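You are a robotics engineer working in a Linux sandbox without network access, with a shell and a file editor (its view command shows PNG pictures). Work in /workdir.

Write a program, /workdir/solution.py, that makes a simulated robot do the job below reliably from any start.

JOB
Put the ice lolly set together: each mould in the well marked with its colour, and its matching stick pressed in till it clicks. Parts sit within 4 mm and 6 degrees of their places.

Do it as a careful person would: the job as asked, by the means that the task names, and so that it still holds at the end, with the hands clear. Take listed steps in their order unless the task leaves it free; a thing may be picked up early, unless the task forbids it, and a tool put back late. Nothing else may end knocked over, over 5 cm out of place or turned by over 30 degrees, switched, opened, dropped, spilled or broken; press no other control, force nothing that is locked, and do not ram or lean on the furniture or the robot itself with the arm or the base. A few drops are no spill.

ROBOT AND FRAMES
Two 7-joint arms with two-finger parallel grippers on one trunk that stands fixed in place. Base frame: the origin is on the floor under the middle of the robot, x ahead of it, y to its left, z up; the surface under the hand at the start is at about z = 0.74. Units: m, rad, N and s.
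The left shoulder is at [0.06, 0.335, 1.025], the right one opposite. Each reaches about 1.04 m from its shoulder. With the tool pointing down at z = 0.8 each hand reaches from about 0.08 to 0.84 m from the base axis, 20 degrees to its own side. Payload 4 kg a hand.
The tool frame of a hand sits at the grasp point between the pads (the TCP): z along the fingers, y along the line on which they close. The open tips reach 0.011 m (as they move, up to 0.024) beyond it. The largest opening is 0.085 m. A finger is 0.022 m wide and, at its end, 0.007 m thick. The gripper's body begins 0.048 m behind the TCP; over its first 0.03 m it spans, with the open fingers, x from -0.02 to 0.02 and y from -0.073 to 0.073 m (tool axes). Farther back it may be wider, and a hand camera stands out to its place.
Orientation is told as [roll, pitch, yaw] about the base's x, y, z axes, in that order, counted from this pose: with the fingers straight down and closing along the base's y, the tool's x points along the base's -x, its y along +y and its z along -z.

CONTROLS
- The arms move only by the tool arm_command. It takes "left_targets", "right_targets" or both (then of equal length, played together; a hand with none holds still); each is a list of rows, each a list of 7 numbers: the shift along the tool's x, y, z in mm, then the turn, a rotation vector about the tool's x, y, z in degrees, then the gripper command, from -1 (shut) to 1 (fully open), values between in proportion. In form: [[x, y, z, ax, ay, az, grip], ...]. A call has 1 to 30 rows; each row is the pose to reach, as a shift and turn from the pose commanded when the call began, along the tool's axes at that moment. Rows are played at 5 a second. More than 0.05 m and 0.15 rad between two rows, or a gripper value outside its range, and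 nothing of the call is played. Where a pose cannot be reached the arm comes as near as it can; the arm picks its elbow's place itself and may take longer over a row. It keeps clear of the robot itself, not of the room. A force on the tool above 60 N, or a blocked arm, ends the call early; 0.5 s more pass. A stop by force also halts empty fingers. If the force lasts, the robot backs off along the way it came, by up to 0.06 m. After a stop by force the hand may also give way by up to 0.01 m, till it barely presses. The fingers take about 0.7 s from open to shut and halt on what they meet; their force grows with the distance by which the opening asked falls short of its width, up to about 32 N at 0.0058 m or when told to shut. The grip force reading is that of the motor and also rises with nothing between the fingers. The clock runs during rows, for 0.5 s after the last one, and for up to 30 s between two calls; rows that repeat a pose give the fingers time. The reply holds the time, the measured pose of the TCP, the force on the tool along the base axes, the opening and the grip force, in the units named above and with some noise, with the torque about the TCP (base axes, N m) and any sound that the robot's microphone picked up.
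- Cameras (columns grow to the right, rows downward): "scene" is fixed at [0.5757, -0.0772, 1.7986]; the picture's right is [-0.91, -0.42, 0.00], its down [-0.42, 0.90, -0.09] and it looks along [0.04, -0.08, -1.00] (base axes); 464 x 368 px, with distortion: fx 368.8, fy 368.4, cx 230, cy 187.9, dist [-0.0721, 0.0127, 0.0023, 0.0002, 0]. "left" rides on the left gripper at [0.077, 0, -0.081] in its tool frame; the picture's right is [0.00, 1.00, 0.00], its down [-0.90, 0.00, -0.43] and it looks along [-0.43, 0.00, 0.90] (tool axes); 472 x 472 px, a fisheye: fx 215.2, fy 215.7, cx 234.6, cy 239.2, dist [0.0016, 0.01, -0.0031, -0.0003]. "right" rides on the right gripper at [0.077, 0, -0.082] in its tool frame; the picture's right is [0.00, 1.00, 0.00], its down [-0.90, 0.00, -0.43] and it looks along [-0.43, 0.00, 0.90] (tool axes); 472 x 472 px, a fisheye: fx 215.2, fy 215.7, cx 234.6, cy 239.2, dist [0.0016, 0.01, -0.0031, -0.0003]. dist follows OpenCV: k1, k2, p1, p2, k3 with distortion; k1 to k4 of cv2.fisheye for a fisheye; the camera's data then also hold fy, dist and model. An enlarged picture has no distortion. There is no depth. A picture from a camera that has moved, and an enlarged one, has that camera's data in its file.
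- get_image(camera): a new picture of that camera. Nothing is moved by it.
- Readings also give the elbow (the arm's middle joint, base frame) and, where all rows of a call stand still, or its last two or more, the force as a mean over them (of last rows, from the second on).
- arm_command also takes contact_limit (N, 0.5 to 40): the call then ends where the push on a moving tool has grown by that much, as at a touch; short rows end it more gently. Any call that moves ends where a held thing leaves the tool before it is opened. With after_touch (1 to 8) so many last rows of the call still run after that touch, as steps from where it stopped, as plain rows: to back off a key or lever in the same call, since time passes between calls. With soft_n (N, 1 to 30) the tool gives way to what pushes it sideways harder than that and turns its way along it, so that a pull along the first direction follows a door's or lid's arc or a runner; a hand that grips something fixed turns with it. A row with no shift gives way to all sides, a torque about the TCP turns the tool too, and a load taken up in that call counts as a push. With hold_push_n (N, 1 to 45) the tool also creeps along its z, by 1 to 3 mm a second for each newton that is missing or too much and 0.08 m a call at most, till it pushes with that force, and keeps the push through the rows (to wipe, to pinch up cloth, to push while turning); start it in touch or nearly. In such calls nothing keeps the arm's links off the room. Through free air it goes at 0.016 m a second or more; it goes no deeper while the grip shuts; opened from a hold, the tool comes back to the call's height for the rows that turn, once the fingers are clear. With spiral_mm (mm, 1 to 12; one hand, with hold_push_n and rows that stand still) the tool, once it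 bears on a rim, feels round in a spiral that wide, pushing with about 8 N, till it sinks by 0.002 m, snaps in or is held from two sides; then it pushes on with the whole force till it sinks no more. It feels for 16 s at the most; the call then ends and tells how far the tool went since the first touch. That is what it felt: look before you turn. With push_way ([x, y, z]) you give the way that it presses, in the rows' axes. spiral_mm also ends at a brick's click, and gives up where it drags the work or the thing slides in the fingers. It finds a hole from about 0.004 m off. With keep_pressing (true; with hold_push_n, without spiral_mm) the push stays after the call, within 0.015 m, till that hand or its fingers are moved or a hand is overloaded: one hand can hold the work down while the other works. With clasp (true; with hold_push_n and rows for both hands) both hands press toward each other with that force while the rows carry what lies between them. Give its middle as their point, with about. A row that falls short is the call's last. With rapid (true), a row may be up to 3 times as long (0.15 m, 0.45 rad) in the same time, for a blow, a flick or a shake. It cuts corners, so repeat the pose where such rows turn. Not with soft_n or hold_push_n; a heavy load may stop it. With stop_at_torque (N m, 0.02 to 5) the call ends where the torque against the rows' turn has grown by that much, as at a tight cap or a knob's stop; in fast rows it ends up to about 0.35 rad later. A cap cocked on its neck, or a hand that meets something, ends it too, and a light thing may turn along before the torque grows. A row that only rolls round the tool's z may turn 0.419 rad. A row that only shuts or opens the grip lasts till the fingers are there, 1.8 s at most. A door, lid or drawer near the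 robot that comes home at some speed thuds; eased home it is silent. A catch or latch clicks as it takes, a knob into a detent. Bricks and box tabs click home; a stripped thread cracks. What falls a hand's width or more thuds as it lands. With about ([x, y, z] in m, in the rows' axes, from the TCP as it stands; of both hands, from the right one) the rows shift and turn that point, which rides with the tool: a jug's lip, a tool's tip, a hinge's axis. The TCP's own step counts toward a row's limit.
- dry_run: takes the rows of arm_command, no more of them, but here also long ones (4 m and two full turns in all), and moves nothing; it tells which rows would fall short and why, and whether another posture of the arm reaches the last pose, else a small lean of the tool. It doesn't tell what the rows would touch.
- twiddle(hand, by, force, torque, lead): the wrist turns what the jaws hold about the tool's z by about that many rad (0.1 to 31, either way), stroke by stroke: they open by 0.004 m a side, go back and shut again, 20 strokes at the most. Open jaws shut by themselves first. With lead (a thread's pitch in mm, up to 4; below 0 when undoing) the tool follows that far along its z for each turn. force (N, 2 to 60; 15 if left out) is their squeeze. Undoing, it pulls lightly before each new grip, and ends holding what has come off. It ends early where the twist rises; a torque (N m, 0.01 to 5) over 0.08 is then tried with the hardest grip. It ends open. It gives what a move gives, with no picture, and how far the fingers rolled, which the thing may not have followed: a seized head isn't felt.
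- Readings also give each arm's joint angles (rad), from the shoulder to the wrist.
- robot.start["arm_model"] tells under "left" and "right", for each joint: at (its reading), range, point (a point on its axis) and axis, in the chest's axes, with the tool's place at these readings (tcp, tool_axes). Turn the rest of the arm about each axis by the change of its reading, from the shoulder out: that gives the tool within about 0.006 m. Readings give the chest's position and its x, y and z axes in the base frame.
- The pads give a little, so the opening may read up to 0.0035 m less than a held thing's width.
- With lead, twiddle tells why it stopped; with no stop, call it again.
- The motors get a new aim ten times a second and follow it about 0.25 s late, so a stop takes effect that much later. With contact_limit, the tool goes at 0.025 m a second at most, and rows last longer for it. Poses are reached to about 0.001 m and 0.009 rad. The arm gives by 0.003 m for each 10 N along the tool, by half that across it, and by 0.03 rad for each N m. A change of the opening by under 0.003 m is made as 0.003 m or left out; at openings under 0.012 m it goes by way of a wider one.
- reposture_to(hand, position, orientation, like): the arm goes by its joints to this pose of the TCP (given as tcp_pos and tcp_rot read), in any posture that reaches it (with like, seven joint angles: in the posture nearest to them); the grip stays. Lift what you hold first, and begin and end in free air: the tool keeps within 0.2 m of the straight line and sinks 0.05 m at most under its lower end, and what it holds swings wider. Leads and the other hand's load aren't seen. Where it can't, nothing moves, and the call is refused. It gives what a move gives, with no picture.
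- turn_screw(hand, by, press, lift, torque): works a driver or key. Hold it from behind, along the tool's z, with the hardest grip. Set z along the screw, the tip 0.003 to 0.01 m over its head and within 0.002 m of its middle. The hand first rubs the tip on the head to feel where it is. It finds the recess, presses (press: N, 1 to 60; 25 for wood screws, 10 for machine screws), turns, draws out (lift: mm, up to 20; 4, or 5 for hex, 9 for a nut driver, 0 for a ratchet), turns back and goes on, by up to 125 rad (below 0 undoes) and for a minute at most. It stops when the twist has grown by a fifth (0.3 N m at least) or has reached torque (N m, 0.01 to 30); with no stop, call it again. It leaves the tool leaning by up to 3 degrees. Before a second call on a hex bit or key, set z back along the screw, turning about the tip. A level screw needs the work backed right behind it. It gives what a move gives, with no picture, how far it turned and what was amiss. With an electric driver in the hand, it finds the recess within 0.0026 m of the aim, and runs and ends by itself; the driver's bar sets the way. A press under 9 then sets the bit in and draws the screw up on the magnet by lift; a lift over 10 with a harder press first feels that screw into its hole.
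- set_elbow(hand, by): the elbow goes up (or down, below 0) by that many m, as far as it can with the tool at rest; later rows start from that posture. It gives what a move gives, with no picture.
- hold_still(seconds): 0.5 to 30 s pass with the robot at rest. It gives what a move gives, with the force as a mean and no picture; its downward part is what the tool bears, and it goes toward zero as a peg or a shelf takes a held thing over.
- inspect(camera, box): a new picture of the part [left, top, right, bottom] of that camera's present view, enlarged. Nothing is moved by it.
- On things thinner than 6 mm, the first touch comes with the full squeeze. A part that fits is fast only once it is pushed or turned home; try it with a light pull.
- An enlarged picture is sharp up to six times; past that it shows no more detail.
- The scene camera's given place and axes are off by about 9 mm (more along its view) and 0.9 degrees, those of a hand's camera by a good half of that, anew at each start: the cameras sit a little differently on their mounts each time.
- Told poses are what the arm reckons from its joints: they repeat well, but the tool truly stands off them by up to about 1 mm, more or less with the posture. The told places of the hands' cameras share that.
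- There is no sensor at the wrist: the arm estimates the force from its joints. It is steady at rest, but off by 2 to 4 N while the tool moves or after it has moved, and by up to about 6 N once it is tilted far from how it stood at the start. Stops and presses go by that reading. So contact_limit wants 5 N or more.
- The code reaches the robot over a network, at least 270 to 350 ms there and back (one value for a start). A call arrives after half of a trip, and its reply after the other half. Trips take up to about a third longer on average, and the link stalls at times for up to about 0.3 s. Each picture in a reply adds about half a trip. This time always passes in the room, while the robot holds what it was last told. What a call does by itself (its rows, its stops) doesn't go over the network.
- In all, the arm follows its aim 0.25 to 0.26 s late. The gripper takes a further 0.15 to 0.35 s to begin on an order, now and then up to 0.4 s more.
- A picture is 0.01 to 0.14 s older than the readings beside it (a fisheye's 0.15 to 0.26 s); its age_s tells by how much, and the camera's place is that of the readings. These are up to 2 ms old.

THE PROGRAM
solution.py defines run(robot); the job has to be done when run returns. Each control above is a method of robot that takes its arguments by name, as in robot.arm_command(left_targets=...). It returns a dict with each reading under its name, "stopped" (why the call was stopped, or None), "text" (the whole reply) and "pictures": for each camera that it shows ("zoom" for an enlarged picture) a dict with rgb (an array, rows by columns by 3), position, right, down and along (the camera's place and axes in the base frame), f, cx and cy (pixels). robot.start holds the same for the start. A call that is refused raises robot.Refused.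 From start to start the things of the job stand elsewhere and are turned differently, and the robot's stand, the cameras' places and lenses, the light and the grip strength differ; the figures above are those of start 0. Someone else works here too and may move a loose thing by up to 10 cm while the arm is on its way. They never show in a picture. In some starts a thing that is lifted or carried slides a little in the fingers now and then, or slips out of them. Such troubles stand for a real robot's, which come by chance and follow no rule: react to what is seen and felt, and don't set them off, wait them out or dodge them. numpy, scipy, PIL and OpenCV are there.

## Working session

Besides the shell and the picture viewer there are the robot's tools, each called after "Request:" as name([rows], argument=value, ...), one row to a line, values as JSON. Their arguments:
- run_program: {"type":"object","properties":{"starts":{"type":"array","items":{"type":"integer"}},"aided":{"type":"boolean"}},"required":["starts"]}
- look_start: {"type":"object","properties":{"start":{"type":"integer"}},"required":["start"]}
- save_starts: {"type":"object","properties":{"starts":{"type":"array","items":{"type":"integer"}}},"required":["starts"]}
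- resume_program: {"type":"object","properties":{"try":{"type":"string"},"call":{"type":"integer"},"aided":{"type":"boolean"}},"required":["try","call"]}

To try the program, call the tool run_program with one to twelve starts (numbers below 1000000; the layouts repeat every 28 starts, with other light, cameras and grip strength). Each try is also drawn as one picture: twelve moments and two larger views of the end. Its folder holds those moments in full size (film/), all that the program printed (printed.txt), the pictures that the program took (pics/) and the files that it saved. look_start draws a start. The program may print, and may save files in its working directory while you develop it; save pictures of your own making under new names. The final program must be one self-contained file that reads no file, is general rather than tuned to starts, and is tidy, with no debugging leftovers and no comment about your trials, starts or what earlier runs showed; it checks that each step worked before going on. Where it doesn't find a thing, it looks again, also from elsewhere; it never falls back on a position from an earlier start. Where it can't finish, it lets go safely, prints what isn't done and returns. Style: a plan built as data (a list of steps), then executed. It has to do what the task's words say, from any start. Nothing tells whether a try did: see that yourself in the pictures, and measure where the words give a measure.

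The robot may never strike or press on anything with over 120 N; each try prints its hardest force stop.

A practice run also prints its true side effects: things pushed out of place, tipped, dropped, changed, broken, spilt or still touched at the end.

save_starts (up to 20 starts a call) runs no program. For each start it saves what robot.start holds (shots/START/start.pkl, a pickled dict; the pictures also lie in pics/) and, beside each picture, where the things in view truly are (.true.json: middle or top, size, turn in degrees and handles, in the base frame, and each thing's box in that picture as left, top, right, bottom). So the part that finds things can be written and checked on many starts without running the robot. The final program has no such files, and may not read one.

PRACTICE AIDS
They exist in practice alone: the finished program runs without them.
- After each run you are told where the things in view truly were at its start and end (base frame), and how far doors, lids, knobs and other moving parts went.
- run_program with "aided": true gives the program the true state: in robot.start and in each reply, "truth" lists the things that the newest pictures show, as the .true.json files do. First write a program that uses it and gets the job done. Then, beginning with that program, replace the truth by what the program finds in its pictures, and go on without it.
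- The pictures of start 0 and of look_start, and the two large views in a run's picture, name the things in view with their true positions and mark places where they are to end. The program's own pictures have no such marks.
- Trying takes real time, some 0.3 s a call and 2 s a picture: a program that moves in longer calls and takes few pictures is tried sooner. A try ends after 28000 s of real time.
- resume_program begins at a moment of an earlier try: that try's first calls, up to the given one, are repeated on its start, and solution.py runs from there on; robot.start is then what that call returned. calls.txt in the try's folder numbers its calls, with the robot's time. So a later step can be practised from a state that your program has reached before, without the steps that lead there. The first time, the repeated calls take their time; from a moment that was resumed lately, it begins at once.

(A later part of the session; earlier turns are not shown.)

```bash
cd /workdir && cat src/a_head.py src/c_shapes.py src/d_view.py
```

```text
import itertools
from dataclasses import dataclass, replace

import cv2
import numpy as np
from scipy.linalg import block_diag
from scipy.optimize import least_squares
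from scipy.spatial import ConvexHull
from scipy.spatial.transform import Rotation

HANDS = ("left", "right")
COLOURS = ("purple", "blue", "green", "yellow", "orange", "red")
X, Y, Z = np.eye(3)
TOOL_DOWN = np.diag([-1.0, 1.0, -1.0])
TABLE = 0.74
OPEN = 0.085


class Setback(Exception):
    """Something did not go as planned, at a place if that is known; after a new look it can be tried again."""

    def __init__(self, message, place=None):
        super().__init__(message)
        self.place = place


class Hindered(Setback):
    """A step can't be taken as things stand; it may be once others are done."""


# ---------------------------------------------------------------- rigid motions

def turn(vector):
    return Rotation.from_rotvec(vector).as_matrix()


def turn_vector(matrix):
    return Rotation.from_matrix(matrix).as_rotvec()


def frame(position=(0, 0, 0), axes=None):
    pose = np.eye(4)
    pose[:3, 3] = position
    if axes is not None:
        pose[:3, :3] = axes
    return pose


def level(x, y, yaw, z=TABLE):
    return frame((x, y, z), turn(yaw * Z))


def nudge(vector):
    """A small motion: three shifts, then a rotation vector."""
    return frame(vector[:3], turn(vector[3:6]))


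def as_vector(pose):
    return np.r_[pose[:3, 3], turn_vector(pose[:3, :3])]


def inverse(pose):
    axes = pose[:3, :3].T
    return frame(-axes @ pose[:3, 3], axes)


def carry(pose, points):
    return np.asarray(points) @ pose[:3, :3].T + pose[:3, 3]


def shifted(pose, vector):
    return frame(vector) @ pose


def gap(a, b):
    """Distance and angle between two poses."""
    cosine = (np.sum(a[:3, :3] * b[:3, :3]) - 1) / 2
    return np.linalg.norm(a[:3, 3] - b[:3, 3]), np.arccos(np.clip(cosine, -1, 1))


def between(a, b, share):
    spin = turn(share * turn_vector(b[:3, :3] @ a[:3, :3].T))
    return frame(a[:3, 3] + share * (b[:3, 3] - a[:3, 3]), spin @ a[:3, :3])


def unit(vector):
    return vector / np.maximum(np.linalg.norm(vector, axis=-1, keepdims=True), 1e-12)


def heading(pose):
    return np.arctan2(pose[1, 0], pose[0, 0])


def wrap(angle):
    return (angle + np.pi) % (2 * np.pi) - np.pi


def many_turns(axis, angles):
    """Rotation matrices about one unit axis, for an array of angles."""
    cross = np.cross(np.eye(3), axis)
    sine, cosine = np.sin(angles)[..., None, None], np.cos(angles)[..., None, None]
    return np.eye(3) + sine * cross + (1 - cosine) * (cross @ cross)


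# ---------------------------------------------------------------- shapes

def mm(*values):
    return np.array(values, float) / 1000


def box(low, high):
    """A box from two corners in mm, as (pose, half size)."""
    low, high = mm(*low), mm(*high)
    return frame((low + high) / 2), np.abs(high - low) / 2


def moved(pose, boxes):
    return [(pose @ place, half) for place, half in boxes]


def loft(*sections):
    """Corners of a convex body through rounded rectangles (z, half x, half y, radius), in mm."""
    arc = np.linspace(0, np.pi / 2, 3)
    corners = []
    for z, a, b, r in sections:
        quarter = np.c_[a - r + r * np.cos(arc), b - r + r * np.sin(arc), np.full(3, z)]
        corners += [quarter * (i, j, 1) for i in (-1, 1) for j in (-1, 1)]
    return np.unique(np.concatenate(corners), axis=0) / 1000


def tongue(root, end, root_half, end_half, radius, half_thickness):
    """Corners of a flat plate along z with a rounded end, in mm."""
    way, arc = np.sign(end - root), np.linspace(0, np.pi / 2, 5)
    corners = []
    for inset, y in ((0, half_thickness - 0.7), (0.7, half_thickness)):
        x = np.r_[root_half - inset, end_half - radius + (radius - inset) * np.cos(arc)]
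        z = np.r_[root, end - way * radius + way * (radius - inset) * np.sin(arc)]
        corners += [np.c_[i * x, np.full(6, j * y), z] for i in (-1, 1) for j in (-1, 1)]
    return np.concatenate(corners) / 1000


# A mould's frame lies in its rim and a stick's under its cap, so they coincide once it is pressed in.
# The frames of the stand, a holder and the leaflet lie on the table.
PIECES = {
    "mould": [loft((0, 24.2, 12.3, 4), (-0.8, 24.95, 13, 4.5), (-83.2, 20.5, 8.85, 4.5), (-84, 19.8, 8.2, 4))],
    "stick": [loft((0, 28, 16, 1), (0.8, 28.8, 16.8, 1.8), (2.65, 28.8, 16.8, 1.8), (3.45, 28, 16, 1)),
              tongue(3.45, 41.4, 10.7, 13.8, 7.7, 5.65), tongue(-6, -62.1, 5.9, 5.9, 4.9, 2),
              loft((0, 22.9, 11.5, 1), (-6, 19.7, 8.4, 1))],
    "holder": [loft((4, 30, 90, 0), (64, 30, 90, 0))],
}
SHEET = frame(axes=turn(np.radians(62) * X))
SOLIDS = {
    "mould": [box((-25, -13, -40), (25, 13, 0)), box((-23, -11, -85), (23, 11, -40))],
    "stick": [box((-29, -17, 0), (29, 17, 3.5)), box((-14, -6, 3.5), (14, 6, 42)),
              box((-6, -2, -62), (6, 2, -6)), box((-22, -10, -6), (22, 10, 0))],
    "holder": [box((-34, -94, 0), (34, 94, 4)), box((-30, -90, 4), (30, 90, 64))],
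    "stand": [box((-118, -68, 0), (118, 68, 40))],
    "leaflet": moved(SHEET, [box((-230, -10, -120), (230, 320, 15))]),
}
WELLS = np.array([mm(x, y, 40) for y in (36, -30) for x in (-75, 0, 75)])
LABELS = WELLS - mm(0, 25, 0)
LABEL = np.array([mm(-20, -6, 0), mm(20, -6, 0), mm(20, 6, 0), mm(-20, 6, 0)])
SEAT_HEIGHT = 0.049
GRIPPED = 0.042
PATCHES = carry(SHEET, [mm(x, y, 0) for y in (82, 44) for x in (88, 132, 176)])
HALF_TURN = frame(axes=turn(np.pi * Z))

# How a part can lie on the table, the steadiest ways first.
RESTS = {
    "mould": [frame(mm(0, 0, 85)), frame(mm(0, 40, 13), turn(np.radians(-87.2) * X)),
              frame(mm(40, 0, 25), turn(np.radians(87) * Y)), frame(axes=turn(np.pi * X))],
    "stick": [frame(mm(0, 0, 17.3), turn(np.radians(106.1) * X)),
              frame(mm(0, 0, 16.5), turn(np.radians(76.5) * X))],
}

TABLE_TOP = box((190, -1000, 640), (1250, 700, 740))
ROOM = [box((-100, -460, 600), (180, 460, 750)), box((-130, -60, 750), (-10, 60, 1900)),
        box((0, 275, 750), (120, 395, 950)), box((0, -395, 750), (120, -275, 950)),
        box((950, -1000, 740), (1250, 700, 1600))]
ANYTHING = box((220, -900, 740), (950, 600, 875))


def tip_reach(width):
    """How far the fingertips stand beyond the TCP at an opening."""
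    return np.sqrt(0.0571 ** 2 - (width / 2 - 0.0049) ** 2) - 0.0325


def finger_boxes(width, closed=None):
    """The fingers at an opening, or all that they sweep on their way to the closed one."""
    closed = width if closed is None else closed
    outer, inner, tip = 500 * width, 500 * closed, 1000 * tip_reach(closed)
    return [box((x, side * near, tip - high), (-x, side * (outer + far), tip - low))
            for side in (1, -1)
            for x, near, far, high, low in ((11, inner, 7.5, 38, 0), (11, inner + 7, 16, 42, 10),
                                            (20, inner + 4, 31, 64, 36))]


def hand_boxes(width, closed=None):
    links = max(68, 500 * width + 34)
    return finger_boxes(width, closed) + [
        box((-23, -links, -92), (23, links, -32)), box((-43, -48, -165), (43, 48, -83)),
        box((55, -19, -125), (101, 19, -70)), box((30, -52, -183), (81, 52, -132)),
        box((-67, -25, -145), (-38, 25, -95)), box((-48, -48, -310), (48, 48, -165))]


def stacked(boxes):
    return np.array([pose for pose, _ in boxes]), np.array([half for _, half in boxes])


def box_distance(points, boxes):
    """Distances from points (any shape by 3) to each of the boxes."""
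    poses, halves = stacked(boxes)
    offsets = np.einsum("bi,bij->bj", poses[:, :3, 3], poses[:, :3, :3])
    local = (points @ np.hstack(poses[:, :3, :3])).reshape(*points.shape[:-1], -1, 3) - offsets
    return np.linalg.norm(np.maximum(np.abs(local) - halves, 0), axis=-1)


def clearance(poses, boxes, obstacles, enough=0.03):
    """For each pose, the least gap between the boxes carried there and the obstacles, up to enough."""
    places, halves = stacked(boxes)
    fixed, sizes = stacked(obstacles)
    moving = np.reshape(poses, (-1, 1, 4, 4)) @ places
    near = box_distance(moving[..., :3, 3], obstacles) < np.linalg.norm(halves, axis=1)[:, None] + enough
    i, j, k = np.nonzero(near)
    one, other = moving[i, j, :3, :3], fixed[k, :3, :3]
    rows, other_rows = one.transpose(0, 2, 1), other.transpose(0, 2, 1)
    crossed = np.cross(rows[:, :, None], other_rows[:, None] + 1e-6).reshape(-1, 9, 3)
    axes = unit(np.concatenate([rows, other_rows, crossed], axis=1))
    apart = (np.abs(axes @ (moving[i, j, :3, 3:] - fixed[k, :3, 3:]))
             - np.abs(axes @ one) @ halves[j, :, None] - np.abs(axes @ other) @ sizes[k, :, None])
    gaps = np.full(len(moving), float(enough))
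    np.minimum.at(gaps, i, apart.max(axis=(1, 2)))
    return gaps.reshape(np.shape(poses)[:-2])


# ---------------------------------------------------------------- pictures

HUES = {"red": (-15, 13), "orange": (13, 30.5), "wood": (30.5, 42), "yellow": (42, 62),
        "green": (95, 155), "blue": (200, 235), "purple": (255, 300)}
PAINT = {name: i + 1 for i, name in enumerate(HUES)}
GREY, UNSURE = 0, len(HUES) + 1


def grey_balance(rgb, guess=None):
    """Channel gains that make the table top grey."""
    pixels = cv2.blur(rgb.astype(np.float32), (5, 5))[::4, ::4].reshape(-1, 3)
    pixels = pixels[(pixels.min(axis=1) > 55) & (pixels.max(axis=1) < 235)]
    tint = np.ones(3) if guess is None else guess
    shares = pixels / pixels.mean(axis=1, keepdims=True)
    for width in (0.2, 0.1, 0.04) if guess is None else (0.04,):
        near = shares[np.abs(shares - tint).max(axis=1) < width]
        if len(near) > 300:
            tint = np.median(near, axis=0)
    return tint


def camera_pose(picture):
    axes = np.array([picture["right"], picture["down"], picture["along"]], float).T
    return frame(picture["position"], turn(turn_vector(axes)))


class View:
    """One picture with its camera, and each pixel sorted by colour."""

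    def __init__(self, picture, camera, tint, mount=np.eye(4)):
        self.camera = camera
        self.told = camera_pose(picture)
        self.pose = self.told @ mount
        self.focus = np.array([picture["f"], picture.get("fy", picture["f"])])
        self.middle = np.array([picture["cx"], picture["cy"]])
        self.model, self.dist = picture.get("model"), picture.get("dist")
        self.blinds = []
        self.rgb = picture["rgb"].astype(np.float32) / grey_balance(picture["rgb"], tint).astype(np.float32)
        hue, saturation, value = cv2.split(cv2.cvtColor(cv2.GaussianBlur(self.rgb, (0, 0), 0.8), cv2.COLOR_RGB2HSV))
        hue = (hue + 40) % 360 - 40
        self.value = value
        self.paint = np.where((saturation < 0.17) & (value > 50), GREY, UNSURE).astype(np.uint8)
        self.tone = np.zeros_like(self.paint)
        for name, (low, high) in HUES.items():
            self.tone[(saturation * value > 6) & (hue >= low) & (hue < high)] = PAINT[name]
        coloured = (self.tone > 0) & (saturation > np.where(hue < 70, 0.39, 0.27)) & (saturation * value > 9)
        self.paint[coloured] = self.tone[coloured]
        self.saturation = saturation

    def project(self, points, pose=None):
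        pose = self.pose if pose is None else pose
        local = (points - pose[:3, 3]) @ pose[:3, :3]
        if self.model == "fisheye":
            radius = np.maximum(np.hypot(local[..., 0], local[..., 1]), 1e-9)
            angle = np.arctan2(radius, local[..., 2])
            bent = angle * np.polyval([*self.dist[::-1], 1], np.minimum(angle, 1.3) ** 2)
            return local[..., :2] * (bent / radius)[..., None] * self.focus + self.middle
        flat = local[..., :2] / np.maximum(local[..., 2:], 1e-4)
        if self.dist is not None:
            k1, k2, p1, p2, k3 = self.dist
            x, y = flat[..., 0], flat[..., 1]
            r2 = np.minimum(x * x + y * y, 1.6)
            gain = 1 + r2 * (k1 + r2 * (k2 + r2 * k3))
            flat = np.stack([x * gain + 2 * p1 * x * y + p2 * (r2 + 2 * x * x),
                             y * gain + 2 * p2 * x * y + p1 * (r2 + 2 * y * y)], axis=-1)
        return flat * self.focus + self.middle

    def rays(self, pixels):
        flat = (np.asarray(pixels, float).reshape(-1, 2) - self.middle) / self.focus
        if self.model == "fisheye":
            bent = np.linalg.norm(flat, axis=1, keepdims=True)
            angle = bent
            for _ in range(4):
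                angle = bent / np.polyval([*self.dist[::-1], 1], np.minimum(angle, 1.3) ** 2)
            local = np.c_[unit(flat) * np.sin(angle), np.cos(angle)]
        else:
            if self.dist is not None:
                flat = cv2.undistortPoints(flat[:, None], np.eye(3), np.array(self.dist, float))[:, 0]
            local = unit(np.c_[flat, np.ones(len(flat))])
        return local @ self.pose[:3, :3].T

    def at_height(self, pixels, height):
        rays = self.rays(pixels)
        return self.pose[:3, 3] + rays * (height - self.pose[2, 3]) / np.minimum(rays[:, 2:], -1e-3)

    def inside(self, pixels, border=1):
        size = np.array(self.paint.shape[::-1])
        fits = np.all((pixels >= border) & (pixels <= size - 1 - border), axis=-1)
        if self.model == "fisheye":
            fits &= np.linalg.norm(pixels - self.middle, axis=-1) < size[0] / 2 - 4 - border
        return fits

    def index(self, pixels):
        spots = np.clip(np.rint(pixels), 0, np.array(self.paint.shape[::-1]) - 1).astype(int)
        return spots[..., 1], spots[..., 0]

    def paint_at(self, pixels):
        return np.where(self.inside(pixels), self.paint[self.index(pixels)], UNSURE)

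    def strength(self, colour, pixels):
        index = self.index(pixels)
        return np.where(self.tone[index] == PAINT[colour], self.saturation[index], 0)

    def scale_at(self, point):
        """Pixels to a metre at a point."""
        return self.focus[0] / np.linalg.norm(point - self.pose[:3, 3])

    def covered_by(self, pieces):
        """The pixels that some convex pieces cover, with a little rim."""
        mask = np.zeros_like(self.paint)
        for piece in pieces:
            corners = cv2.convexHull(np.rint(np.clip(self.project(piece), -2000, 2000)).astype(np.int32))
            cv2.fillConvexPoly(mask, corners, 1)
            cv2.polylines(mask, [corners], True, 1, int(3 + 0.002 * self.scale_at(piece[0])))
        return mask > 0

    def blobs(self, colour, least=12, without=()):
        """The pixel lists of the patches of one colour, but for what some convex pieces account for."""
        mask = cv2.medianBlur(((self.paint == PAINT[colour]) & ~self.covered_by(without)).astype(np.uint8), 3)
        count, index, stats, _ = cv2.connectedComponentsWithStats(mask)
        return [np.argwhere(index == i)[:, ::-1].astype(float) for i in range(1, count) if stats[i, 4] >= least]


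def hidden(eye, points, boxes, margin=0.0):
    """Which points lie behind or inside one of the boxes (pose, half size), seen from the eye."""
    if not boxes:
        return np.zeros(len(points), bool)
    poses, halves = stacked(boxes)
    halves = halves[:, None] + margin
    start = (eye - poses[:, None, :3, 3]) @ poses[:, :3, :3]
    way = (points - eye) @ poses[:, :3, :3]
    way[np.abs(way) < 1e-9] = 1e-9
    one, other = (-halves - start) / way, (halves - start) / way
    enter, leave = np.minimum(one, other).max(axis=2), np.maximum(one, other).min(axis=2)
    return ((enter < leave) & (enter < 1) & (enter > 0)).any(axis=0)


def outline(pieces, eye, spacing, twins=()):
    """Points on the silhouette of convex pieces, and the outward direction at each.

    Twins are other pieces of the same colour, against which no edge shows."""
    ahead = unit(np.mean([piece.mean(axis=0) for piece in pieces], axis=0) - eye)
    across = unit(np.cross(ahead, X if abs(ahead[0]) < 0.8 else Y))
    axes = np.array([across, np.cross(ahead, across), ahead])

    def flatten(points):
        local = (points - eye) @ axes.T
        return local[:, :2] / np.maximum(local[:, 2:], 1e-3)

    rims = []
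    for piece in [*pieces, *twins]:
        rims.append(piece[cv2.convexHull(flatten(piece).astype(np.float32), returnPoints=False)[:, 0]])
    points, outward, owner = [], [], []
    for i, rim in enumerate(rims[:len(pieces)]):
        sides = np.roll(rim, -1, axis=0) - rim
        normals = np.cross(sides, unit(rim - eye))
        lengths = np.linalg.norm(normals, axis=1)
        ends = np.cumsum(lengths)
        marks = np.arange(spacing / 2, ends[-1], spacing)
        side = np.searchsorted(ends, marks)
        points.append(rim[side] + sides[side] * (1 - (ends[side] - marks) / lengths[side])[:, None])
        outward.append(unit(normals[side]))
        owner.append(np.full(len(side), i))
    points, outward, owner = np.concatenate(points), np.concatenate(outward), np.concatenate(owner)
    free = np.ones(len(points), bool)
    probes = flatten(points + 0.0012 * outward)
    for i, rim in enumerate(rims):
        corners = flatten(rim)
        sides, offsets = np.roll(corners, -1, axis=0) - corners, probes[:, None] - corners
        covered = (sides[:, 0] * offsets[..., 1] - sides[:, 1] * offsets[..., 0] > 0).all(axis=1)
        free &= ~covered | (owner == i)
    return points[free], outward[free]


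def find_edges(view, colour, points, outward, reach):
    """Where the colour really ends near each outline point: which were found, image normals, pixels."""
    pixels = view.project(points)
    normals = unit(view.project(points + 1e-4 * outward) - pixels)
    steps = np.arange(-np.ceil(reach) - 3, np.ceil(reach) + 4)
    own = view.strength(colour, pixels[:, None] + steps[:, None] * normals[:, None])
    before, after = (own[:, :-5] + own[:, 1:-4]) / 2, (own[:, 4:-1] + own[:, 5:]) / 2
    half = (before + after) / 2
    ends = (before > 0.16) & (after < 0.45 * before) & (own[:, 2:-3] >= half) & (own[:, 3:-2] < half)
    places = steps[2:-3] + 0.5
    rough = pixels + places[np.argmin(np.where(ends, np.abs(places), 1e9), axis=1)][:, None] * normals
    fine = np.arange(-3.5, 3.01, 0.5)
    spots = (rough[:, None] + fine[:, None] * normals[:, None]).astype(np.float32)
    profile = cv2.remap(view.rgb, spots[..., 0], spots[..., 1], cv2.INTER_LINEAR)
    profile -= 0.85 * profile.mean(axis=2, keepdims=True)
    inner, outer = profile[:, :2].mean(axis=1), profile[:, -2:].mean(axis=1)
    contrast = np.maximum(np.sum((inner - outer) ** 2, axis=1), 1e-6)
    share = np.einsum("nsc,nc->ns", profile - outer[:, None], inner - outer) / contrast[:, None]
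    edge = fine[0] - 0.25 + 0.5 * np.clip(2 * share - 0.5, 0, 1).sum(axis=1)
    found = ends.any(axis=1) & (contrast > 100) & view.inside(rough, 4)
    return found, normals, rough + edge[:, None] * normals
```

```bash
cd /workdir && cat src/j_job.py
```

```text
# ---------------------------------------------------------------- the steps

SURVEY = {"left": (0.40, 0.08), "right": (-0.74, -0.48, -0.22)}
ABOVE_SEAT = {"mould": 0.056, "stick": 0.085}
IN_HAND = (0.008, 0.002, 0.008, 0.05, 0.3, 0.05)


class Job:
    """The steps of the job. Each checks its own outcome and raises a Setback where that is amiss."""

    def __init__(self, robot):
        self.body, self.scene = Body(robot), Scene()
        self.pilot = Pilot(self.body, self.scene)
        self.planner = Planner(self.pilot, self.scene)
        self.views = []
        self.shunned = []
        self.cleared = set()

    # ------------------------------------------------------------ looking

    def held_part(self):
        return self.body.load.part if self.body.load else None

    def sweep(self, offset=0.0):
        """Pictures of the whole table, from both hands in turn."""
        views = []
        for hand in HANDS:
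            self.pilot.make_room_for(hand)
            stops = [(0.42, y, 0.05) for y in SURVEY[hand][::-1]] + [(0.64, y, 0.3) for y in SURVEY[hand]]
            for x, y, lean in stops:
                height = 1.04 if self.body.holds(hand) else 1.0
                self.pilot.travel(hand, leaning((x - offset / 2, y + offset * SIDE[hand], height), -0.3, lean))
                views.append(self.body.look(hand))
        return views

    def look_around(self, point, count=3):
        """Pictures of one place from several sides."""
        hands = sorted(HANDS, key=lambda hand: -SIDE[hand] * point[1] + 0.3 * (hand in self.pilot.parked))
        for hand in hands:
            poses = self.pilot.viewpoints(hand, point, count)
            if len(poses) == count:
                self.pilot.make_room_for(hand)
                views = []
                for pose in poses:
                    self.pilot.travel(hand, pose)
                    views.append(self.body.look(hand))
                return views
        return []

    def survey(self):
        """Looks over the table till the stand is found."""
        for offset in (0, -0.1, 0.08):
            self.views = self.sweep(offset)
            found = find_stand(self.views)
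            if found is not None:
                self.scene.stand.pose, self.scene.well_colours = found
                return
        raise Setback("the stand is nowhere to be seen")

    def calibrate(self, hand):
        """Learns how a hand's camera sits on its mount, from several looks at the stand's labels."""
        body, scene = self.body, self.scene
        self.pilot.make_room_for(hand)
        views = [view for view in self.views if view.camera == hand]
        for pose in self.pilot.viewpoints(hand, carry(scene.stand.pose, LABELS.mean(axis=0)), 4):
            self.pilot.travel(hand, pose)
            views.append(body.look(hand, scene.stand.corners()))
        found = find_mount(views, scene.stand.pose, scene.well_colours)
        if found is None:
            self.survey()
            raise Setback(f"the {hand} camera's views of the stand don't agree")
        body.mounts[hand], scene.stand.pose = found
        for view in views:
            view.pose = view.told @ body.mounts[hand]

    def locate(self, views=None):
        """Finds all things in the views. Those still missing are looked for closely, then all over the table."""
        scene = self.scene
        views = self.views if views is None else views
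        for offset in (None, 0, -0.1):
            views = views if offset is None else self.sweep(offset)
            scene.refresh(views, self.held_part())
            for thing in scene.missing(self.held_part()):
                for place in scene.hints(thing, views)[:2] if scene.stand.pose is not None else ():
                    if thing.pose is None:
                        scene.refresh(self.look_around(place), self.held_part())
            if not any(thing.kind != "holder" or offset is None for thing in scene.missing(self.held_part())):
                break
        scene.sure = scene.stand.pose is not None

    def recover(self, setback):
        """After a setback, looks again at where it happened, or at everything."""
        self.scene.sure = False
        self.locate(self.sweep() if setback.place is None else self.look_around(setback.place))

    def check_round(self, hand, point):
        """Makes sure that the things round a point are still where they were."""
        doubted = [thing for thing in self.scene.doubts(self.body.look(hand), point) if thing not in self.cleared]
        if doubted:
            self.cleared.update(doubted)
            raise Setback(f"the {doubted[0]} is not where it was", doubted[0].middle())

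    def measure(self, hand, thing):
        """Corrects a thing's pose from an enlarged picture."""
        view = self.body.look(hand, thing.corners())
        fit = self.scene.fit(thing, [view], reach=0.008)
        if not fit.holds(0.55):
            raise Setback(f"the {thing} is not to be seen where it was", thing.middle())
        log('measure', thing, fit, thing.pose)  #DEV
        if thing.kind == "stand":
            self.scene.place_stand(fit.pose)
        else:
            thing.pose = fit.pose

    def measure_load(self):
        """Finds how the held part sits in the fingers; tells whether it could be made out."""
        body, load = self.body, self.body.load
        tool, held = body.pose(load.hand), body.held()
        view = body.look(load.hand, held.corners(), past_load=False)
        pads = tool @ frame(0.012 * Z)
        best = None
        for angle, slip in itertools.product((0, 0.3, -0.3, 0.6, -0.6, 1, -1), (0, 0.009)):
            guess = shifted(pads @ frame(axes=turn(angle * Y)) @ inverse(pads) @ held.pose, -slip * Z)
            fit = fit_pose({held.colour: PIECES[held.kind]}, [view], guess, IN_HAND, 0.007,
                           [thing for thing in self.scene.known() if thing.colour == held.colour], tool[:3, :3])
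            if best is None or fit.agree * fit.seen > best.agree * best.seen:
                best = fit
            if best.holds(0.8, 0.08):
                break
        log('in hand', held, best, held.pose)  #DEV
        if best.holds(0.55):
            load.grip = replace(load.grip, grasp=inverse(best.pose) @ tool)
        return best.holds(0.55)

    # ------------------------------------------------------------ taking and leaving

    def withdraw(self, hand, opening):
        """Opens the fingers and draws the hand back the way it came."""
        body = self.body
        body.load = None
        body.grip(hand, opening)
        tool = body.pose(hand)
        body.go(hand, backed(tool, NEAR), pace=0.012)
        body.slide(hand, hovering(tool))

    def pick(self, part, move):
        body, hand, grip = self.body, move.hand, move.grip
        self.pilot.make_room_for(hand)
        planned = part.pose @ grip.aim
        posture = self.planner.ways(hand, planned[None], "table")[1][0, 2]
        body.grip(hand, grip.opening)
        self.pilot.travel(hand, hovering(planned), posture)
        self.check_round(hand, part.middle())
        self.measure(hand, part)
        body.go(hand, backed(part.pose @ grip.aim, NEAR))
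        self.measure(hand, part)
        aim = part.pose @ grip.aim
        if gap(aim, planned)[0] > 0.004 and np.isinf(self.planner.pick_costs(
                part, grip, self.scene.obstacles(without=part))[HANDS.index(hand)]):
            body.go(hand, hovering(aim))
            return
        body.go(hand, backed(aim, 0.035))
        body.slide(hand, aim, contact_limit=7)
        if gap(body.pose(hand), aim)[0] < 0.003:
            body.grip(hand, 0)
        log('grip', body.width(hand), grip.width, gap(body.pose(hand), aim), body.readings['stopped'])  #DEV
        if abs(body.width(hand) - grip.width + 0.001) > 0.004:
            self.shunned.append(grip)
            self.withdraw(hand, grip.opening)
            raise Setback(f"the fingers did not close on the {part}", part.middle())
        place = part.middle()
        started = self.scene.started(part)
        body.load, part.pose, part.seated = Load(hand, part, grip), None, False
        if started:
            self.square_up(hand, move.pose)
            self.leave_in(part, hand, self.press_home(hand, move.pose))
            return
        if not body.slide(hand, shifted(body.pose(hand), LIFTS["table"] * Z), contact_limit=15):
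            self.withdraw(hand, grip.opening)
            raise Setback(f"the {part} is caught on something", place)
        self.measure_load()

    def carry_over(self, move):
        """Brings the held part over its next place."""
        tool = move.pose @ self.body.load.grip.grasp
        posture = self.planner.ways(move.hand, tool[None], move.place)[1][0, 1]
        self.pilot.make_room_for(move.hand)
        self.pilot.travel(move.hand, shifted(tool, LIFTS[move.place] * Z), posture)
        self.check_round(move.hand, move.pose[:3, 3])

    def still_fits(self, move, pose):
        """Whether the held part can be left at a pose the way it now sits in the fingers."""
        grip = self.body.load.grip
        costs = self.planner.costs((pose @ grip.grasp)[None], grip, move.place, self.scene.obstacles(), slack=0.002)
        return np.isfinite(costs[0, HANDS.index(move.hand)])

    def lower(self, hand, pose, beyond, limit):
        """Lowers the held part till it bears on something; tells how far over a pose it then is."""
        tool = pose @ self.body.load.grip.grasp
        self.body.bear(hand, shifted(tool, -beyond * Z), limit)
        log('lower %.1f' % (1000 * (self.body.pose(hand)[2, 3] - tool[2, 3])), self.body.readings[hand + '_force'], bool(self.body.readings['stopped']), ''.join(self.body.sounds[-2:]))  #DEV
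        return self.body.pose(hand)[2, 3] - tool[2, 3]

    def set_down(self, part, move):
        """Leaves the held part on a free stretch of the table."""
        body, hand = self.body, move.hand
        if self.measure_load() and not self.still_fits(move, move.pose):
            return
        body.go(hand, shifted(move.pose @ body.load.grip.grasp, 0.025 * Z))
        body.slide(hand, shifted(move.pose @ body.load.grip.grasp, 0.008 * Z), contact_limit=7)
        self.lower(hand, move.pose, 0.003, 6)
        part.pose = move.pose
        self.withdraw(hand, body.load.grip.opening)

    def line_up(self, part, move):
        """Brings the held part right over its seat; gives the pose it is to take there, or None if it can't."""
        body, scene, hand = self.body, self.scene, move.hand
        base = scene.stand if part.kind == "mould" else scene.parts["mould", part.colour]
        offset = inverse(scene.seat(part)) @ move.pose
        for _ in range(4):
            if not self.measure_load():
                return None
            self.measure(hand, base)
            move.pose = scene.seat(part) @ offset
            if not self.still_fits(move, move.pose):
                return None
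            over = shifted(move.pose @ body.load.grip.grasp, ABOVE_SEAT[part.kind] * Z)
            distance, angle = gap(body.pose(hand), over)
            body.go(hand, over)
            if distance < 0.004 and angle < 0.06:
                break
        return move.pose

    def drop_in(self, part, move, pose):
        """Lowers a mould into its well, or a stick onto its mould's rim; tells whether it went all the way."""
        tool = pose @ self.body.load.grip.grasp
        self.body.slide(move.hand, shifted(tool, 0.008 * Z), contact_limit=7)
        return self.body.pose(move.hand)[2, 3] < tool[2, 3] + 0.012 and self.lower(move.hand, pose, 0.004, 6) < 0.004

    def start_in(self, part, move, pose):
        """Lowers a stick's blade into its mould; tells whether it passed the rim."""
        tool = pose @ self.body.load.grip.grasp
        self.body.slide(move.hand, shifted(tool, GRIPPED * Z), contact_limit=7)
        return self.body.pose(move.hand)[2, 3] < tool[2, 3] + GRIPPED + 0.008

    def square_up(self, hand, pose):
        """Turns a held stick that its mould grips to face the right way, with its cap clear of the rim."""
        body = self.body
        tool = pose @ body.load.grip.grasp
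        height = body.pose(hand)[2, 3] - tool[2, 3]
        body.slide(hand, shifted(body.pose(hand), max(0.01 - height, 0) * Z), pace=0.002)
        body.slide(hand, shifted(tool, max(0.01, height) * Z), pace=0.002, contact_limit=10)

    def press_home(self, hand, pose):
        """Presses the held stick down into its mould, harder each time; tells whether it clicked."""
        self.body.sounds.clear()
        for limit in (14, 26, 40):
            self.lower(hand, pose, 0.003 + limit / 2200, limit)
            if any(word in sound for sound in self.body.sounds for word in ("snap", "click")):
                return True
        return False

    def leave_in(self, part, hand, home):
        """Lets go of a part in the stand, and checks how it sits."""
        part.pose, part.seated = self.body.held().pose, home
        self.withdraw(hand, self.body.load.grip.opening)
        self.measure(hand, part)
        if home and not self.scene.in_place(part):
            raise Setback(f"the {part} does not sit right", part.middle())

    def fit_in(self, part, move):
        """Puts the held part into its seat, or a stick on its mould's rim, and lets it go."""
        body, hand = self.body, move.hand
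        pressed = part.kind == "stick" and move.place == "seat"
        for shift in ((0, 0), (0, 0), (2, 0), (-2, 0), (0, 2), (0, -2)):
            pose = self.line_up(part, move)
            if pose is None:
                break
            if (self.start_in if pressed else self.drop_in)(part, move, pose @ frame(mm(*shift, 0))):
                self.leave_in(part, hand, self.press_home(hand, pose) if pressed else move.place == "seat")
                return
            body.go(hand, shifted(pose @ body.load.grip.grasp, ABOVE_SEAT[part.kind] * Z))
        body.go(hand, shifted(move.pose @ body.load.grip.grasp, LIFTS["seat"] * Z))
        self.put_aside()

    def put_aside(self):
        """Leaves whatever is held on the table."""
        for _ in range(3):
            load = self.body.load
            move = load and self.planner.next_move(load.part, load, places=("table",))
            if move:
                self.carry_over(move)
                self.set_down(load.part, move)

    def seat(self, kind, colour):
        """Brings a part to its seat, by way of other stops where no one grip will do."""
        body, scene = self.body, self.scene
        part = scene.parts[kind, colour]
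        if self.held_part() not in (None, part):
            self.put_aside()
        move = None
        for _ in range(12):
            if part.seated:
                self.shunned, self.cleared = [], set()
                return
            if scene.stand.pose is None or part.pose is None and self.held_part() is not part:
                raise Setback(f"the {part if scene.sure else scene.stand} is nowhere to be seen")
            if kind == "stick" and not scene.parts["mould", colour].seated:
                raise Hindered(f"the {colour} mould is not in its well")
            if move is None or body.load is None or not self.still_fits(move, move.pose):
                places = ("seat",) if scene.started(part) else ("seat", "rim", "table")
                move = self.planner.next_move(part, body.load, self.shunned, places)
            if move is None:
                raise Hindered(f"there is no way to bring the {part} to its place")
            log('MOVE', part, bool(body.load), move, self.planner.last_cost, body.readings['t'])  #DEV
            if body.load is None:
                self.pick(part, move)
            else:
                self.carry_over(move)
                (self.set_down if move.place == "table" else self.fit_in)(part, move)
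        raise Hindered(f"the {part} does not go into its place")

    def inspect(self):
        """Looks the finished set over from several sides."""
        self.put_aside()
        if self.scene.stand.pose is not None:
            self.locate(self.look_around(self.scene.stand.middle() + 0.06 * Z))

    def park(self):
        self.put_aside()
        for hand in sorted(HANDS, key=self.pilot.parked.__contains__):
            self.pilot.park(hand)


# ---------------------------------------------------------------- the plan

PREPARATION = [("survey",), ("calibrate", "right"), ("calibrate", "left"), ("locate",)]


def assembly_plan(job):
    """The steps that are still to do: the moulds, then the sticks, first in the row that the other would hinder."""
    scene = job.scene
    rows = [[scene.parts["stick", colour] for colour in scene.well_colours[row]] for row in (slice(3), slice(3, 6))]
    if job.planner.hindrance(*rows[::-1]) > job.planner.hindrance(*rows):
        rows.reverse()
    parts = [*(scene.parts["mould", colour] for colour in COLOURS), *rows[0][::-1], *rows[1][::-1]]
    return [("seat", part.kind, part.colour) for part in parts if not part.seated] + [("inspect",)]


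def execute(job, plan, tries=4):
    """Takes the steps in turn, each again after a setback; returns those that are left undone."""
    undone = []
    for step in plan:
        setback = None
        for _ in range(tries):
            try:
                if setback is not None and step not in PREPARATION:
                    job.recover(setback)
                getattr(job, step[0])(*step[1:])
                break
            except Setback as error:
                setback = error
                print(f"{' '.join(step)}: {error}")
                if isinstance(error, Hindered):
                    undone.append(step)
                    break
        else:
            undone.append(step)
    return undone


def run(robot):
    job = Job(robot)
    for step in PREPARATION:
        if execute(job, [step]):
            break
    for _ in range(3):
        if not job.scene.sure or all(part.seated for part in job.scene.parts.values()):
            break
        execute(job, assembly_plan(job))
    execute(job, [("park",)])
    left = [str(part) for part in job.scene.parts.values() if not part.seated]
    print(f"Not in place: {', '.join(left)}." if left else "All moulds are in their wells, and all sticks clicked in.")
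```

```bash
cd /workdir && cat src/e_fit.py src/e_search.py src/f_scene.py
```

```text
SWELL = 0.0003
STRETCH = 0.008


@dataclass
class Fit:
    """A pose and the length of its outline in sight, with the shares of that on edges and on bare ground."""
    pose: np.ndarray
    seen: float
    agree: float
    bare: float

    def holds(self, agree=0.6, seen=0.06):
        return self.agree >= agree and self.seen >= seen

    def fails(self):
        return self.seen > 0.1 and (self.agree < 0.35 or self.bare > 0.12 and self.agree < 0.75)


def fit_pose(shapes, views, guess, spread, reach, others=(), axes=np.eye(3)):
    """Draws the pose of shapes (colour: convex pieces) to the edges in the views.

    Spread tells how far it may shift along and turn about the axes; other things may be in the way.
    The whole outline may look a little swollen or shrunk, which is the seventh unknown."""
    pose, swell, basis = guess.copy(), 0.0, block_diag(axes, axes, 1)
    prior = basis @ np.diag(1 / np.r_[spread, SWELL] ** 2) @ basis.T
    blinds = [solid for thing in others for solid in thing.boxes()]
    twins = {colour: [piece for thing in others if thing.colour == colour for piece in thing.pieces()]
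             for colour in shapes}
    for width in [reach, reach, 0.6 * reach, 0.35 * reach, min(0.002, reach), 0.0012, 0.0012]:
        normal, pull, seen, good, bare = np.zeros((7, 7)), np.zeros(7), 1e-9, 0.0, 0.0
        for view, (colour, pieces) in itertools.product(views, shapes.items()):
            eye, scale = view.pose[:3, 3], view.scale_at(pose[:3, 3])
            spacing, pixels = max(0.002, 2 / scale), max(width * scale, 2.0)
            points, outward = outline([carry(pose, piece) for piece in pieces], eye, spacing, twins[colour])
            clear = view.inside(view.project(points), 5) & ~hidden(eye, points, [*view.blinds, *blinds])
            points, outward = points[clear], outward[clear]
            if len(points) == 0:
                continue
            found, normals, edges = find_edges(view, colour, points, outward, pixels)
            here = view.project(points)
            miss = np.sum(normals * (here - edges), axis=1) + swell * scale
            slope = np.stack([np.sum(normals * (view.project(points + 1e-5 * a) - here), axis=1)
                              for a in (X, Y, Z)], axis=1) / 1e-5
            jacobian = np.c_[slope, np.cross(points - pose[:3, 3], slope), np.full(len(points), scale)]
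            weight = found / (1 + (miss / (0.4 * pixels)) ** 2) / (0.8 + 0.0003 * scale) ** 2 * spacing / STRETCH
            normal += jacobian.T @ (jacobian * weight[:, None])
            pull += jacobian.T @ (weight * miss)
            matched = found & (np.abs(miss) < max(1.2, 0.001 * scale))
            within = view.paint_at(here - 2 * normals)
            seen += spacing * np.sum(matched | np.isin(within, (GREY, UNSURE, PAINT[colour])))
            good += spacing * np.sum(matched)
            bare += spacing * np.sum(~matched & (within == GREY))
        away = np.r_[pose[:3, 3] - guess[:3, 3], turn_vector(pose[:3, :3] @ guess[:3, :3].T), swell]
        step = -np.linalg.solve(normal + prior + 1e-3 * np.diag(np.diag(normal)), pull + prior @ away)
        pose, swell = frame(pose[:3, 3] + step[:3], turn(step[3:6]) @ pose[:3, :3]), swell + step[6]
    return Fit(pose, seen, good / seen, bare / seen)


# ---------------------------------------------------------------- finding parts and holders

COMPASS = np.array([[np.cos(angle), np.sin(angle)] for angle in np.arange(16) * np.pi / 8])
PATCH_AREAS = {"mould": (2e-4, 7e-3), "stick": (2e-4, 7e-3), "holder": (3e-3, 3e-2)}
LOOSE = (0.02, 0.02, 0.02, 0.4, 0.4, 0.4)
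LYING = (0.015, 0.015, 0.0015, 0.04, 0.04, 0.25)
FLAT = (0.02, 0.02, 0.001, 0.002, 0.002, 0.2)
SEATED = (0.004, 0.004, 0.002, 0.025, 0.025, 0.05)


def orientations(kind):
    """The ways in which a thing of this kind may be turned, its usual ones more closely spaced."""
    yaws = many_turns(Z, np.arange(36) * np.pi / 18)
    if kind == "holder":
        return yaws[:18]
    steps = np.arange(160) + 0.5
    tilts = many_turns(Z, 2.39996 * steps) @ many_turns(X, np.arccos(1 - steps / 80))
    any_way = (tilts[:, None] @ many_turns(Z, np.arange(8) * np.pi / 8)).reshape(-1, 3, 3)
    return np.concatenate([*(yaws @ rest[:3, :3] for rest in RESTS[kind]), any_way])


def twin_gap(a, b):
    """Distance and angle between two poses of a thing that looks the same after half a turn."""
    return min(gap(a, b), gap(a, b @ HALF_TURN), key=lambda both: both[1])


def over_table(point):
    return 0.2 < point[0] < 1.0 and -0.98 < point[1] < 0.68 and TABLE - 0.008 < point[2] < TABLE + 0.17


def patches(views, kind, colour, others):
    """The colour patches (view, pixels, sight line) that may be such a thing and are none of the others."""
    known = [piece for thing in others if thing.colour == colour for piece in thing.pieces()]
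    printed = [solid for thing in others if thing.kind == "leaflet" for solid in thing.boxes()]
    labels = [label for thing in others if thing.kind == "stand" for label in carry(thing.pose, LABELS)]
    least, most = PATCH_AREAS[kind]
    result = []
    for view in views:
        for blob in view.blobs(colour, without=known):
            middle = (blob.min(axis=0) + blob.max(axis=0)) / 2
            point = view.at_height(middle, TABLE + 0.04)[0]
            if (over_table(point) and least < len(blob) / view.scale_at(point) ** 2 < most
                    and not hidden(view.pose[:3, 3], point[None], printed)[0]
                    and all(np.linalg.norm(point - label) > 0.008 for label in labels)):
                result.append((view, blob, view.rays(middle)[0]))
    return result


def meetings(found):
    """Points where the sight lines of patches from several views meet, each with its patches, best first."""
    eyes, rays = np.array([view.pose[:3, 3] for view, _, _ in found]), np.array([ray for _, _, ray in found])
    across = np.eye(3) - rays[:, :, None] * rays[:, None]
    result = []
    for pair in map(list, itertools.combinations(range(len(found)), 2)):
        if abs(rays[pair[0]] @ rays[pair[1]]) > 0.99 or np.linalg.norm(eyes[pair[0]] - eyes[pair[1]]) < 0.03:
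            continue
        point = np.linalg.solve(across[pair].sum(axis=0), np.einsum("nij,nj->i", across[pair], eyes[pair]))
        misses = np.linalg.norm(np.einsum("nij,nj->ni", across, point - eyes), axis=1)
        if over_table(point) and misses[pair].max() < 0.016:
            members = np.flatnonzero(misses < 0.022)
            result.append((np.sum(0.03 - misses[members]), point, [found[i] for i in members]))
    distinct = []
    for _, point, members in sorted(result, key=lambda entry: -entry[0]):
        if all(np.linalg.norm(point - other) > 0.035 for other, _ in distinct):
            distinct.append((point, sorted(members, key=lambda patch: -len(patch[1]))[:4]))
    return distinct


def likely_poses(kind, point, members, count=4):
    """The poses near a point whose extents match those of the patches best, each with its mean miss."""
    corners = np.concatenate(PIECES[kind])
    middle = (corners.min(axis=0) + corners.max(axis=0)) / 2
    turns = orientations(kind)
    placed = (corners[ConvexHull(corners).vertices] - middle) @ turns.transpose(0, 2, 1) + point
    slopes, misses = [], []
    for view, blob, _ in members:
        scale = view.scale_at(point)
        slopes.append(COMPASS @ (view.project(point + 1e-3 * np.eye(3)) - view.project(point)).T / 1e-3 / scale)
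        misses.append(((blob @ COMPASS.T).max(axis=0) - (view.project(placed) @ COMPASS.T).max(axis=1)) / scale)
    slopes, misses = np.vstack(slopes), np.hstack(misses)
    weights = np.ones_like(misses)
    for _ in range(4):
        normal = np.einsum("hm,mi,mj->hij", weights, slopes, slopes) + 1e-3 * np.eye(3)
        shifts = np.linalg.solve(normal, ((weights * misses) @ slopes)[..., None])[..., 0]
        left = np.abs(misses - shifts @ slopes.T)
        weights = 1 / (1 + (left / 0.003) ** 2)
    sunk = np.maximum(0, TABLE - 0.004 - placed[..., 2].min(axis=1) - shifts[:, 2])
    costs = np.minimum(left, 0.008).mean(axis=1) + 0.2 * sunk
    chosen = []
    for i in np.argsort(costs)[:80]:
        pose = frame(point + shifts[i] - turns[i] @ middle, turns[i])
        if len(chosen) < count and all(twin_gap(pose, other)[1] > 0.4 for _, other in chosen):
            chosen.append((costs[i], pose))
    return chosen


def search(kinds, colour, views, others):
    """The best match (kind, fit) for a thing of one colour that is none of the others, or None."""
    found = patches(views, kinds[0], colour, others)
    best = None
    for point, members in meetings(found)[:6] if found else ():
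        guesses = [(cost, kind, pose) for kind in kinds for cost, pose in likely_poses(kind, point, members)]
        for cost, kind, pose in sorted(guesses, key=lambda guess: guess[0]):
            if cost > 0.006:
                break
            if kind == "holder":
                pose[2, 3] = TABLE
            fit = fit_pose({colour: PIECES[kind]}, [view for view, _, _ in members], pose,
                           FLAT if kind == "holder" else LOOSE, 0.008, others)
            above = min(carry(fit.pose, piece)[:, 2].min() for piece in PIECES[kind]) > TABLE - 0.005
            needed = best[1].agree if best else 0.45 if kind == "holder" else 0.62
            if above and fit.holds(needed, 0.2) and not fit.fails():
                best = kind, fit
                if fit.agree > 0.9:
                    return best
    return best


# ---------------------------------------------------------------- what is known of the table

class Scene:
    """The things on the table; one whose place isn't known, or that is in a hand, has no pose."""

    def __init__(self):
        self.stand, self.leaflet = Thing("stand"), Thing("leaflet")
        self.holders = [Thing("holder", "wood"), Thing("holder", "wood")]
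        self.parts = {(kind, colour): Thing(kind, colour) for kind in RESTS for colour in COLOURS}
        self.well_colours = None
        self.sure = False

    def loose(self):
        return [self.stand, *self.holders, *self.parts.values()]

    def known(self, without=None):
        return [thing for thing in [self.leaflet, *self.loose()] if thing.pose is not None and thing is not without]

    def obstacles(self, without=None):
        return [TABLE_TOP, *ROOM, *(solid for thing in self.known(without) for solid in thing.boxes())]

    def well(self, colour):
        return self.stand.pose @ frame(WELLS[self.well_colours.index(colour)] + SEAT_HEIGHT * Z)

    def seat(self, part):
        """Where a part belongs: a mould in its well, a stick in its mould."""
        mould = self.parts["mould", part.colour]
        return mould.pose if part.kind == "stick" and mould.seated else self.well(part.colour)

    def in_place(self, part):
        distance, angle = twin_gap(part.pose @ frame(-0.02 * Z), self.well(part.colour) @ frame(-0.02 * Z))
        return distance < 0.0045 and angle < np.radians(6)

    def started(self, part):
        """Whether a stick has its blade so deep in its seated mould that the mould grips it."""
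        if part.kind == "mould" or part.pose is None or not self.parts["mould", part.colour].seated:
            return False
        offset = inverse(self.seat(part)) @ part.pose
        return np.linalg.norm(carry(offset, -0.03 * Z)[:2]) < 0.0045 and offset[2, 3] < GRIPPED and offset[2, 2] > 0.95

    def fit(self, thing, views, spread=None, reach=0.006):
        if thing.kind == "stand":
            shapes = {colour: [LABEL + site] for colour, site in zip(self.well_colours, LABELS)}
        else:
            shapes = {thing.colour: PIECES[thing.kind]}
        spread = spread or (FLAT if thing.kind in ("stand", "holder") else SEATED if thing.seated else LYING)
        return fit_pose(shapes, views, thing.pose, spread, reach, self.known(without=thing))

    def doubts(self, view, point):
        """The things round a point that a view shows not to be where they were."""
        fits = {thing: self.fit(thing, [view]) for thing in self.loose()
                if thing.pose is not None and np.linalg.norm(thing.middle() - point) < 0.33}
        for thing, fit in fits.items():  #DEV
            if fit.fails() or fit.holds(0.8, 0.15) and gap(fit.pose, thing.pose)[0] > 0.006: log('doubt', thing, fit, thing.pose, thing.pose[:3, 3], np.linalg.norm(view.pose[:3, 3] - thing.middle()))  #DEV
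        return [thing for thing, fit in fits.items()
                if fit.fails() or fit.holds(0.8, 0.15) and gap(fit.pose, thing.pose)[0] > 0.008]

    def place_stand(self, pose):
        """Puts the stand at a pose, with the parts that sit in it."""
        for part in self.parts.values():
            if part.seated and self.stand.pose is not None and part.pose is not None:
                part.pose = pose @ inverse(self.stand.pose) @ part.pose
        self.stand.pose = pose
        for part in self.parts.values():
            if part.seated and part.pose is None:
                part.pose = self.well(part.colour)

    def refresh_stand(self, views):
        fit = None if self.stand.pose is None else self.fit(self.stand, views)
        if fit is None or not fit.holds(0.7):
            found = find_stand(views, self.well_colours)
            if found is not None:
                self.well_colours = found[1]
                self.place_stand(found[0])
                fit = self.fit(self.stand, views, reach=0.01)
        if fit is not None and fit.holds(0.5):
            self.place_stand(fit.pose)
        elif fit is not None and fit.fails():
            self.stand.pose = None
            for part in self.parts.values():
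                part.pose = None if part.seated else part.pose

    def refresh(self, views, held=None):
        """Checks all things against the views, and searches them for those that are not where they were."""
        self.refresh_stand(views)
        if self.stand.pose is None:
            return
        if self.leaflet.pose is None:
            self.leaflet.pose = find_leaflet(views, self.well_colours)
        for thing in self.loose()[1:]:
            if thing.pose is not None:
                distances = [np.linalg.norm(view.pose[:3, 3] - thing.middle()) for view in views]
                fit = self.fit(thing, [views[i] for i in np.argsort(distances)[:4] if distances[i] < 0.6])
                if fit.fails():
                    thing.pose, thing.seated = None, False
                elif fit.holds(0.7, 0.2):
                    thing.pose = fit.pose
        for colour in ("wood", *COLOURS):
            while wanted := [thing for thing in self.missing(held) if thing.colour == colour]:
                found = search(sorted({thing.kind for thing in wanted}), colour, views, self.known())
                if found is None:
                    break
                next(thing for thing in wanted if thing.kind == found[0]).pose = found[1].pose
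        for part in self.parts.values():
            part.seated = part.pose is not None and (part.seated or part.kind == "mould") and self.in_place(part)

    def missing(self, held=None):
        return [thing for thing in self.loose() if thing.pose is None and thing is not held]

    def hints(self, thing, views):
        """Places where a patch of a missing thing's colour shows, the largest first."""
        found = patches(views, thing.kind, thing.colour, self.known()) if thing.colour else []
        places = []
        for view, blob, _ in sorted(found, key=lambda patch: -len(patch[1])):
            place = view.at_height(blob.mean(axis=0), TABLE + 0.03)[0]
            if all(np.linalg.norm(place - other) > 0.12 for other in places):
                places.append(place)
        return places
```

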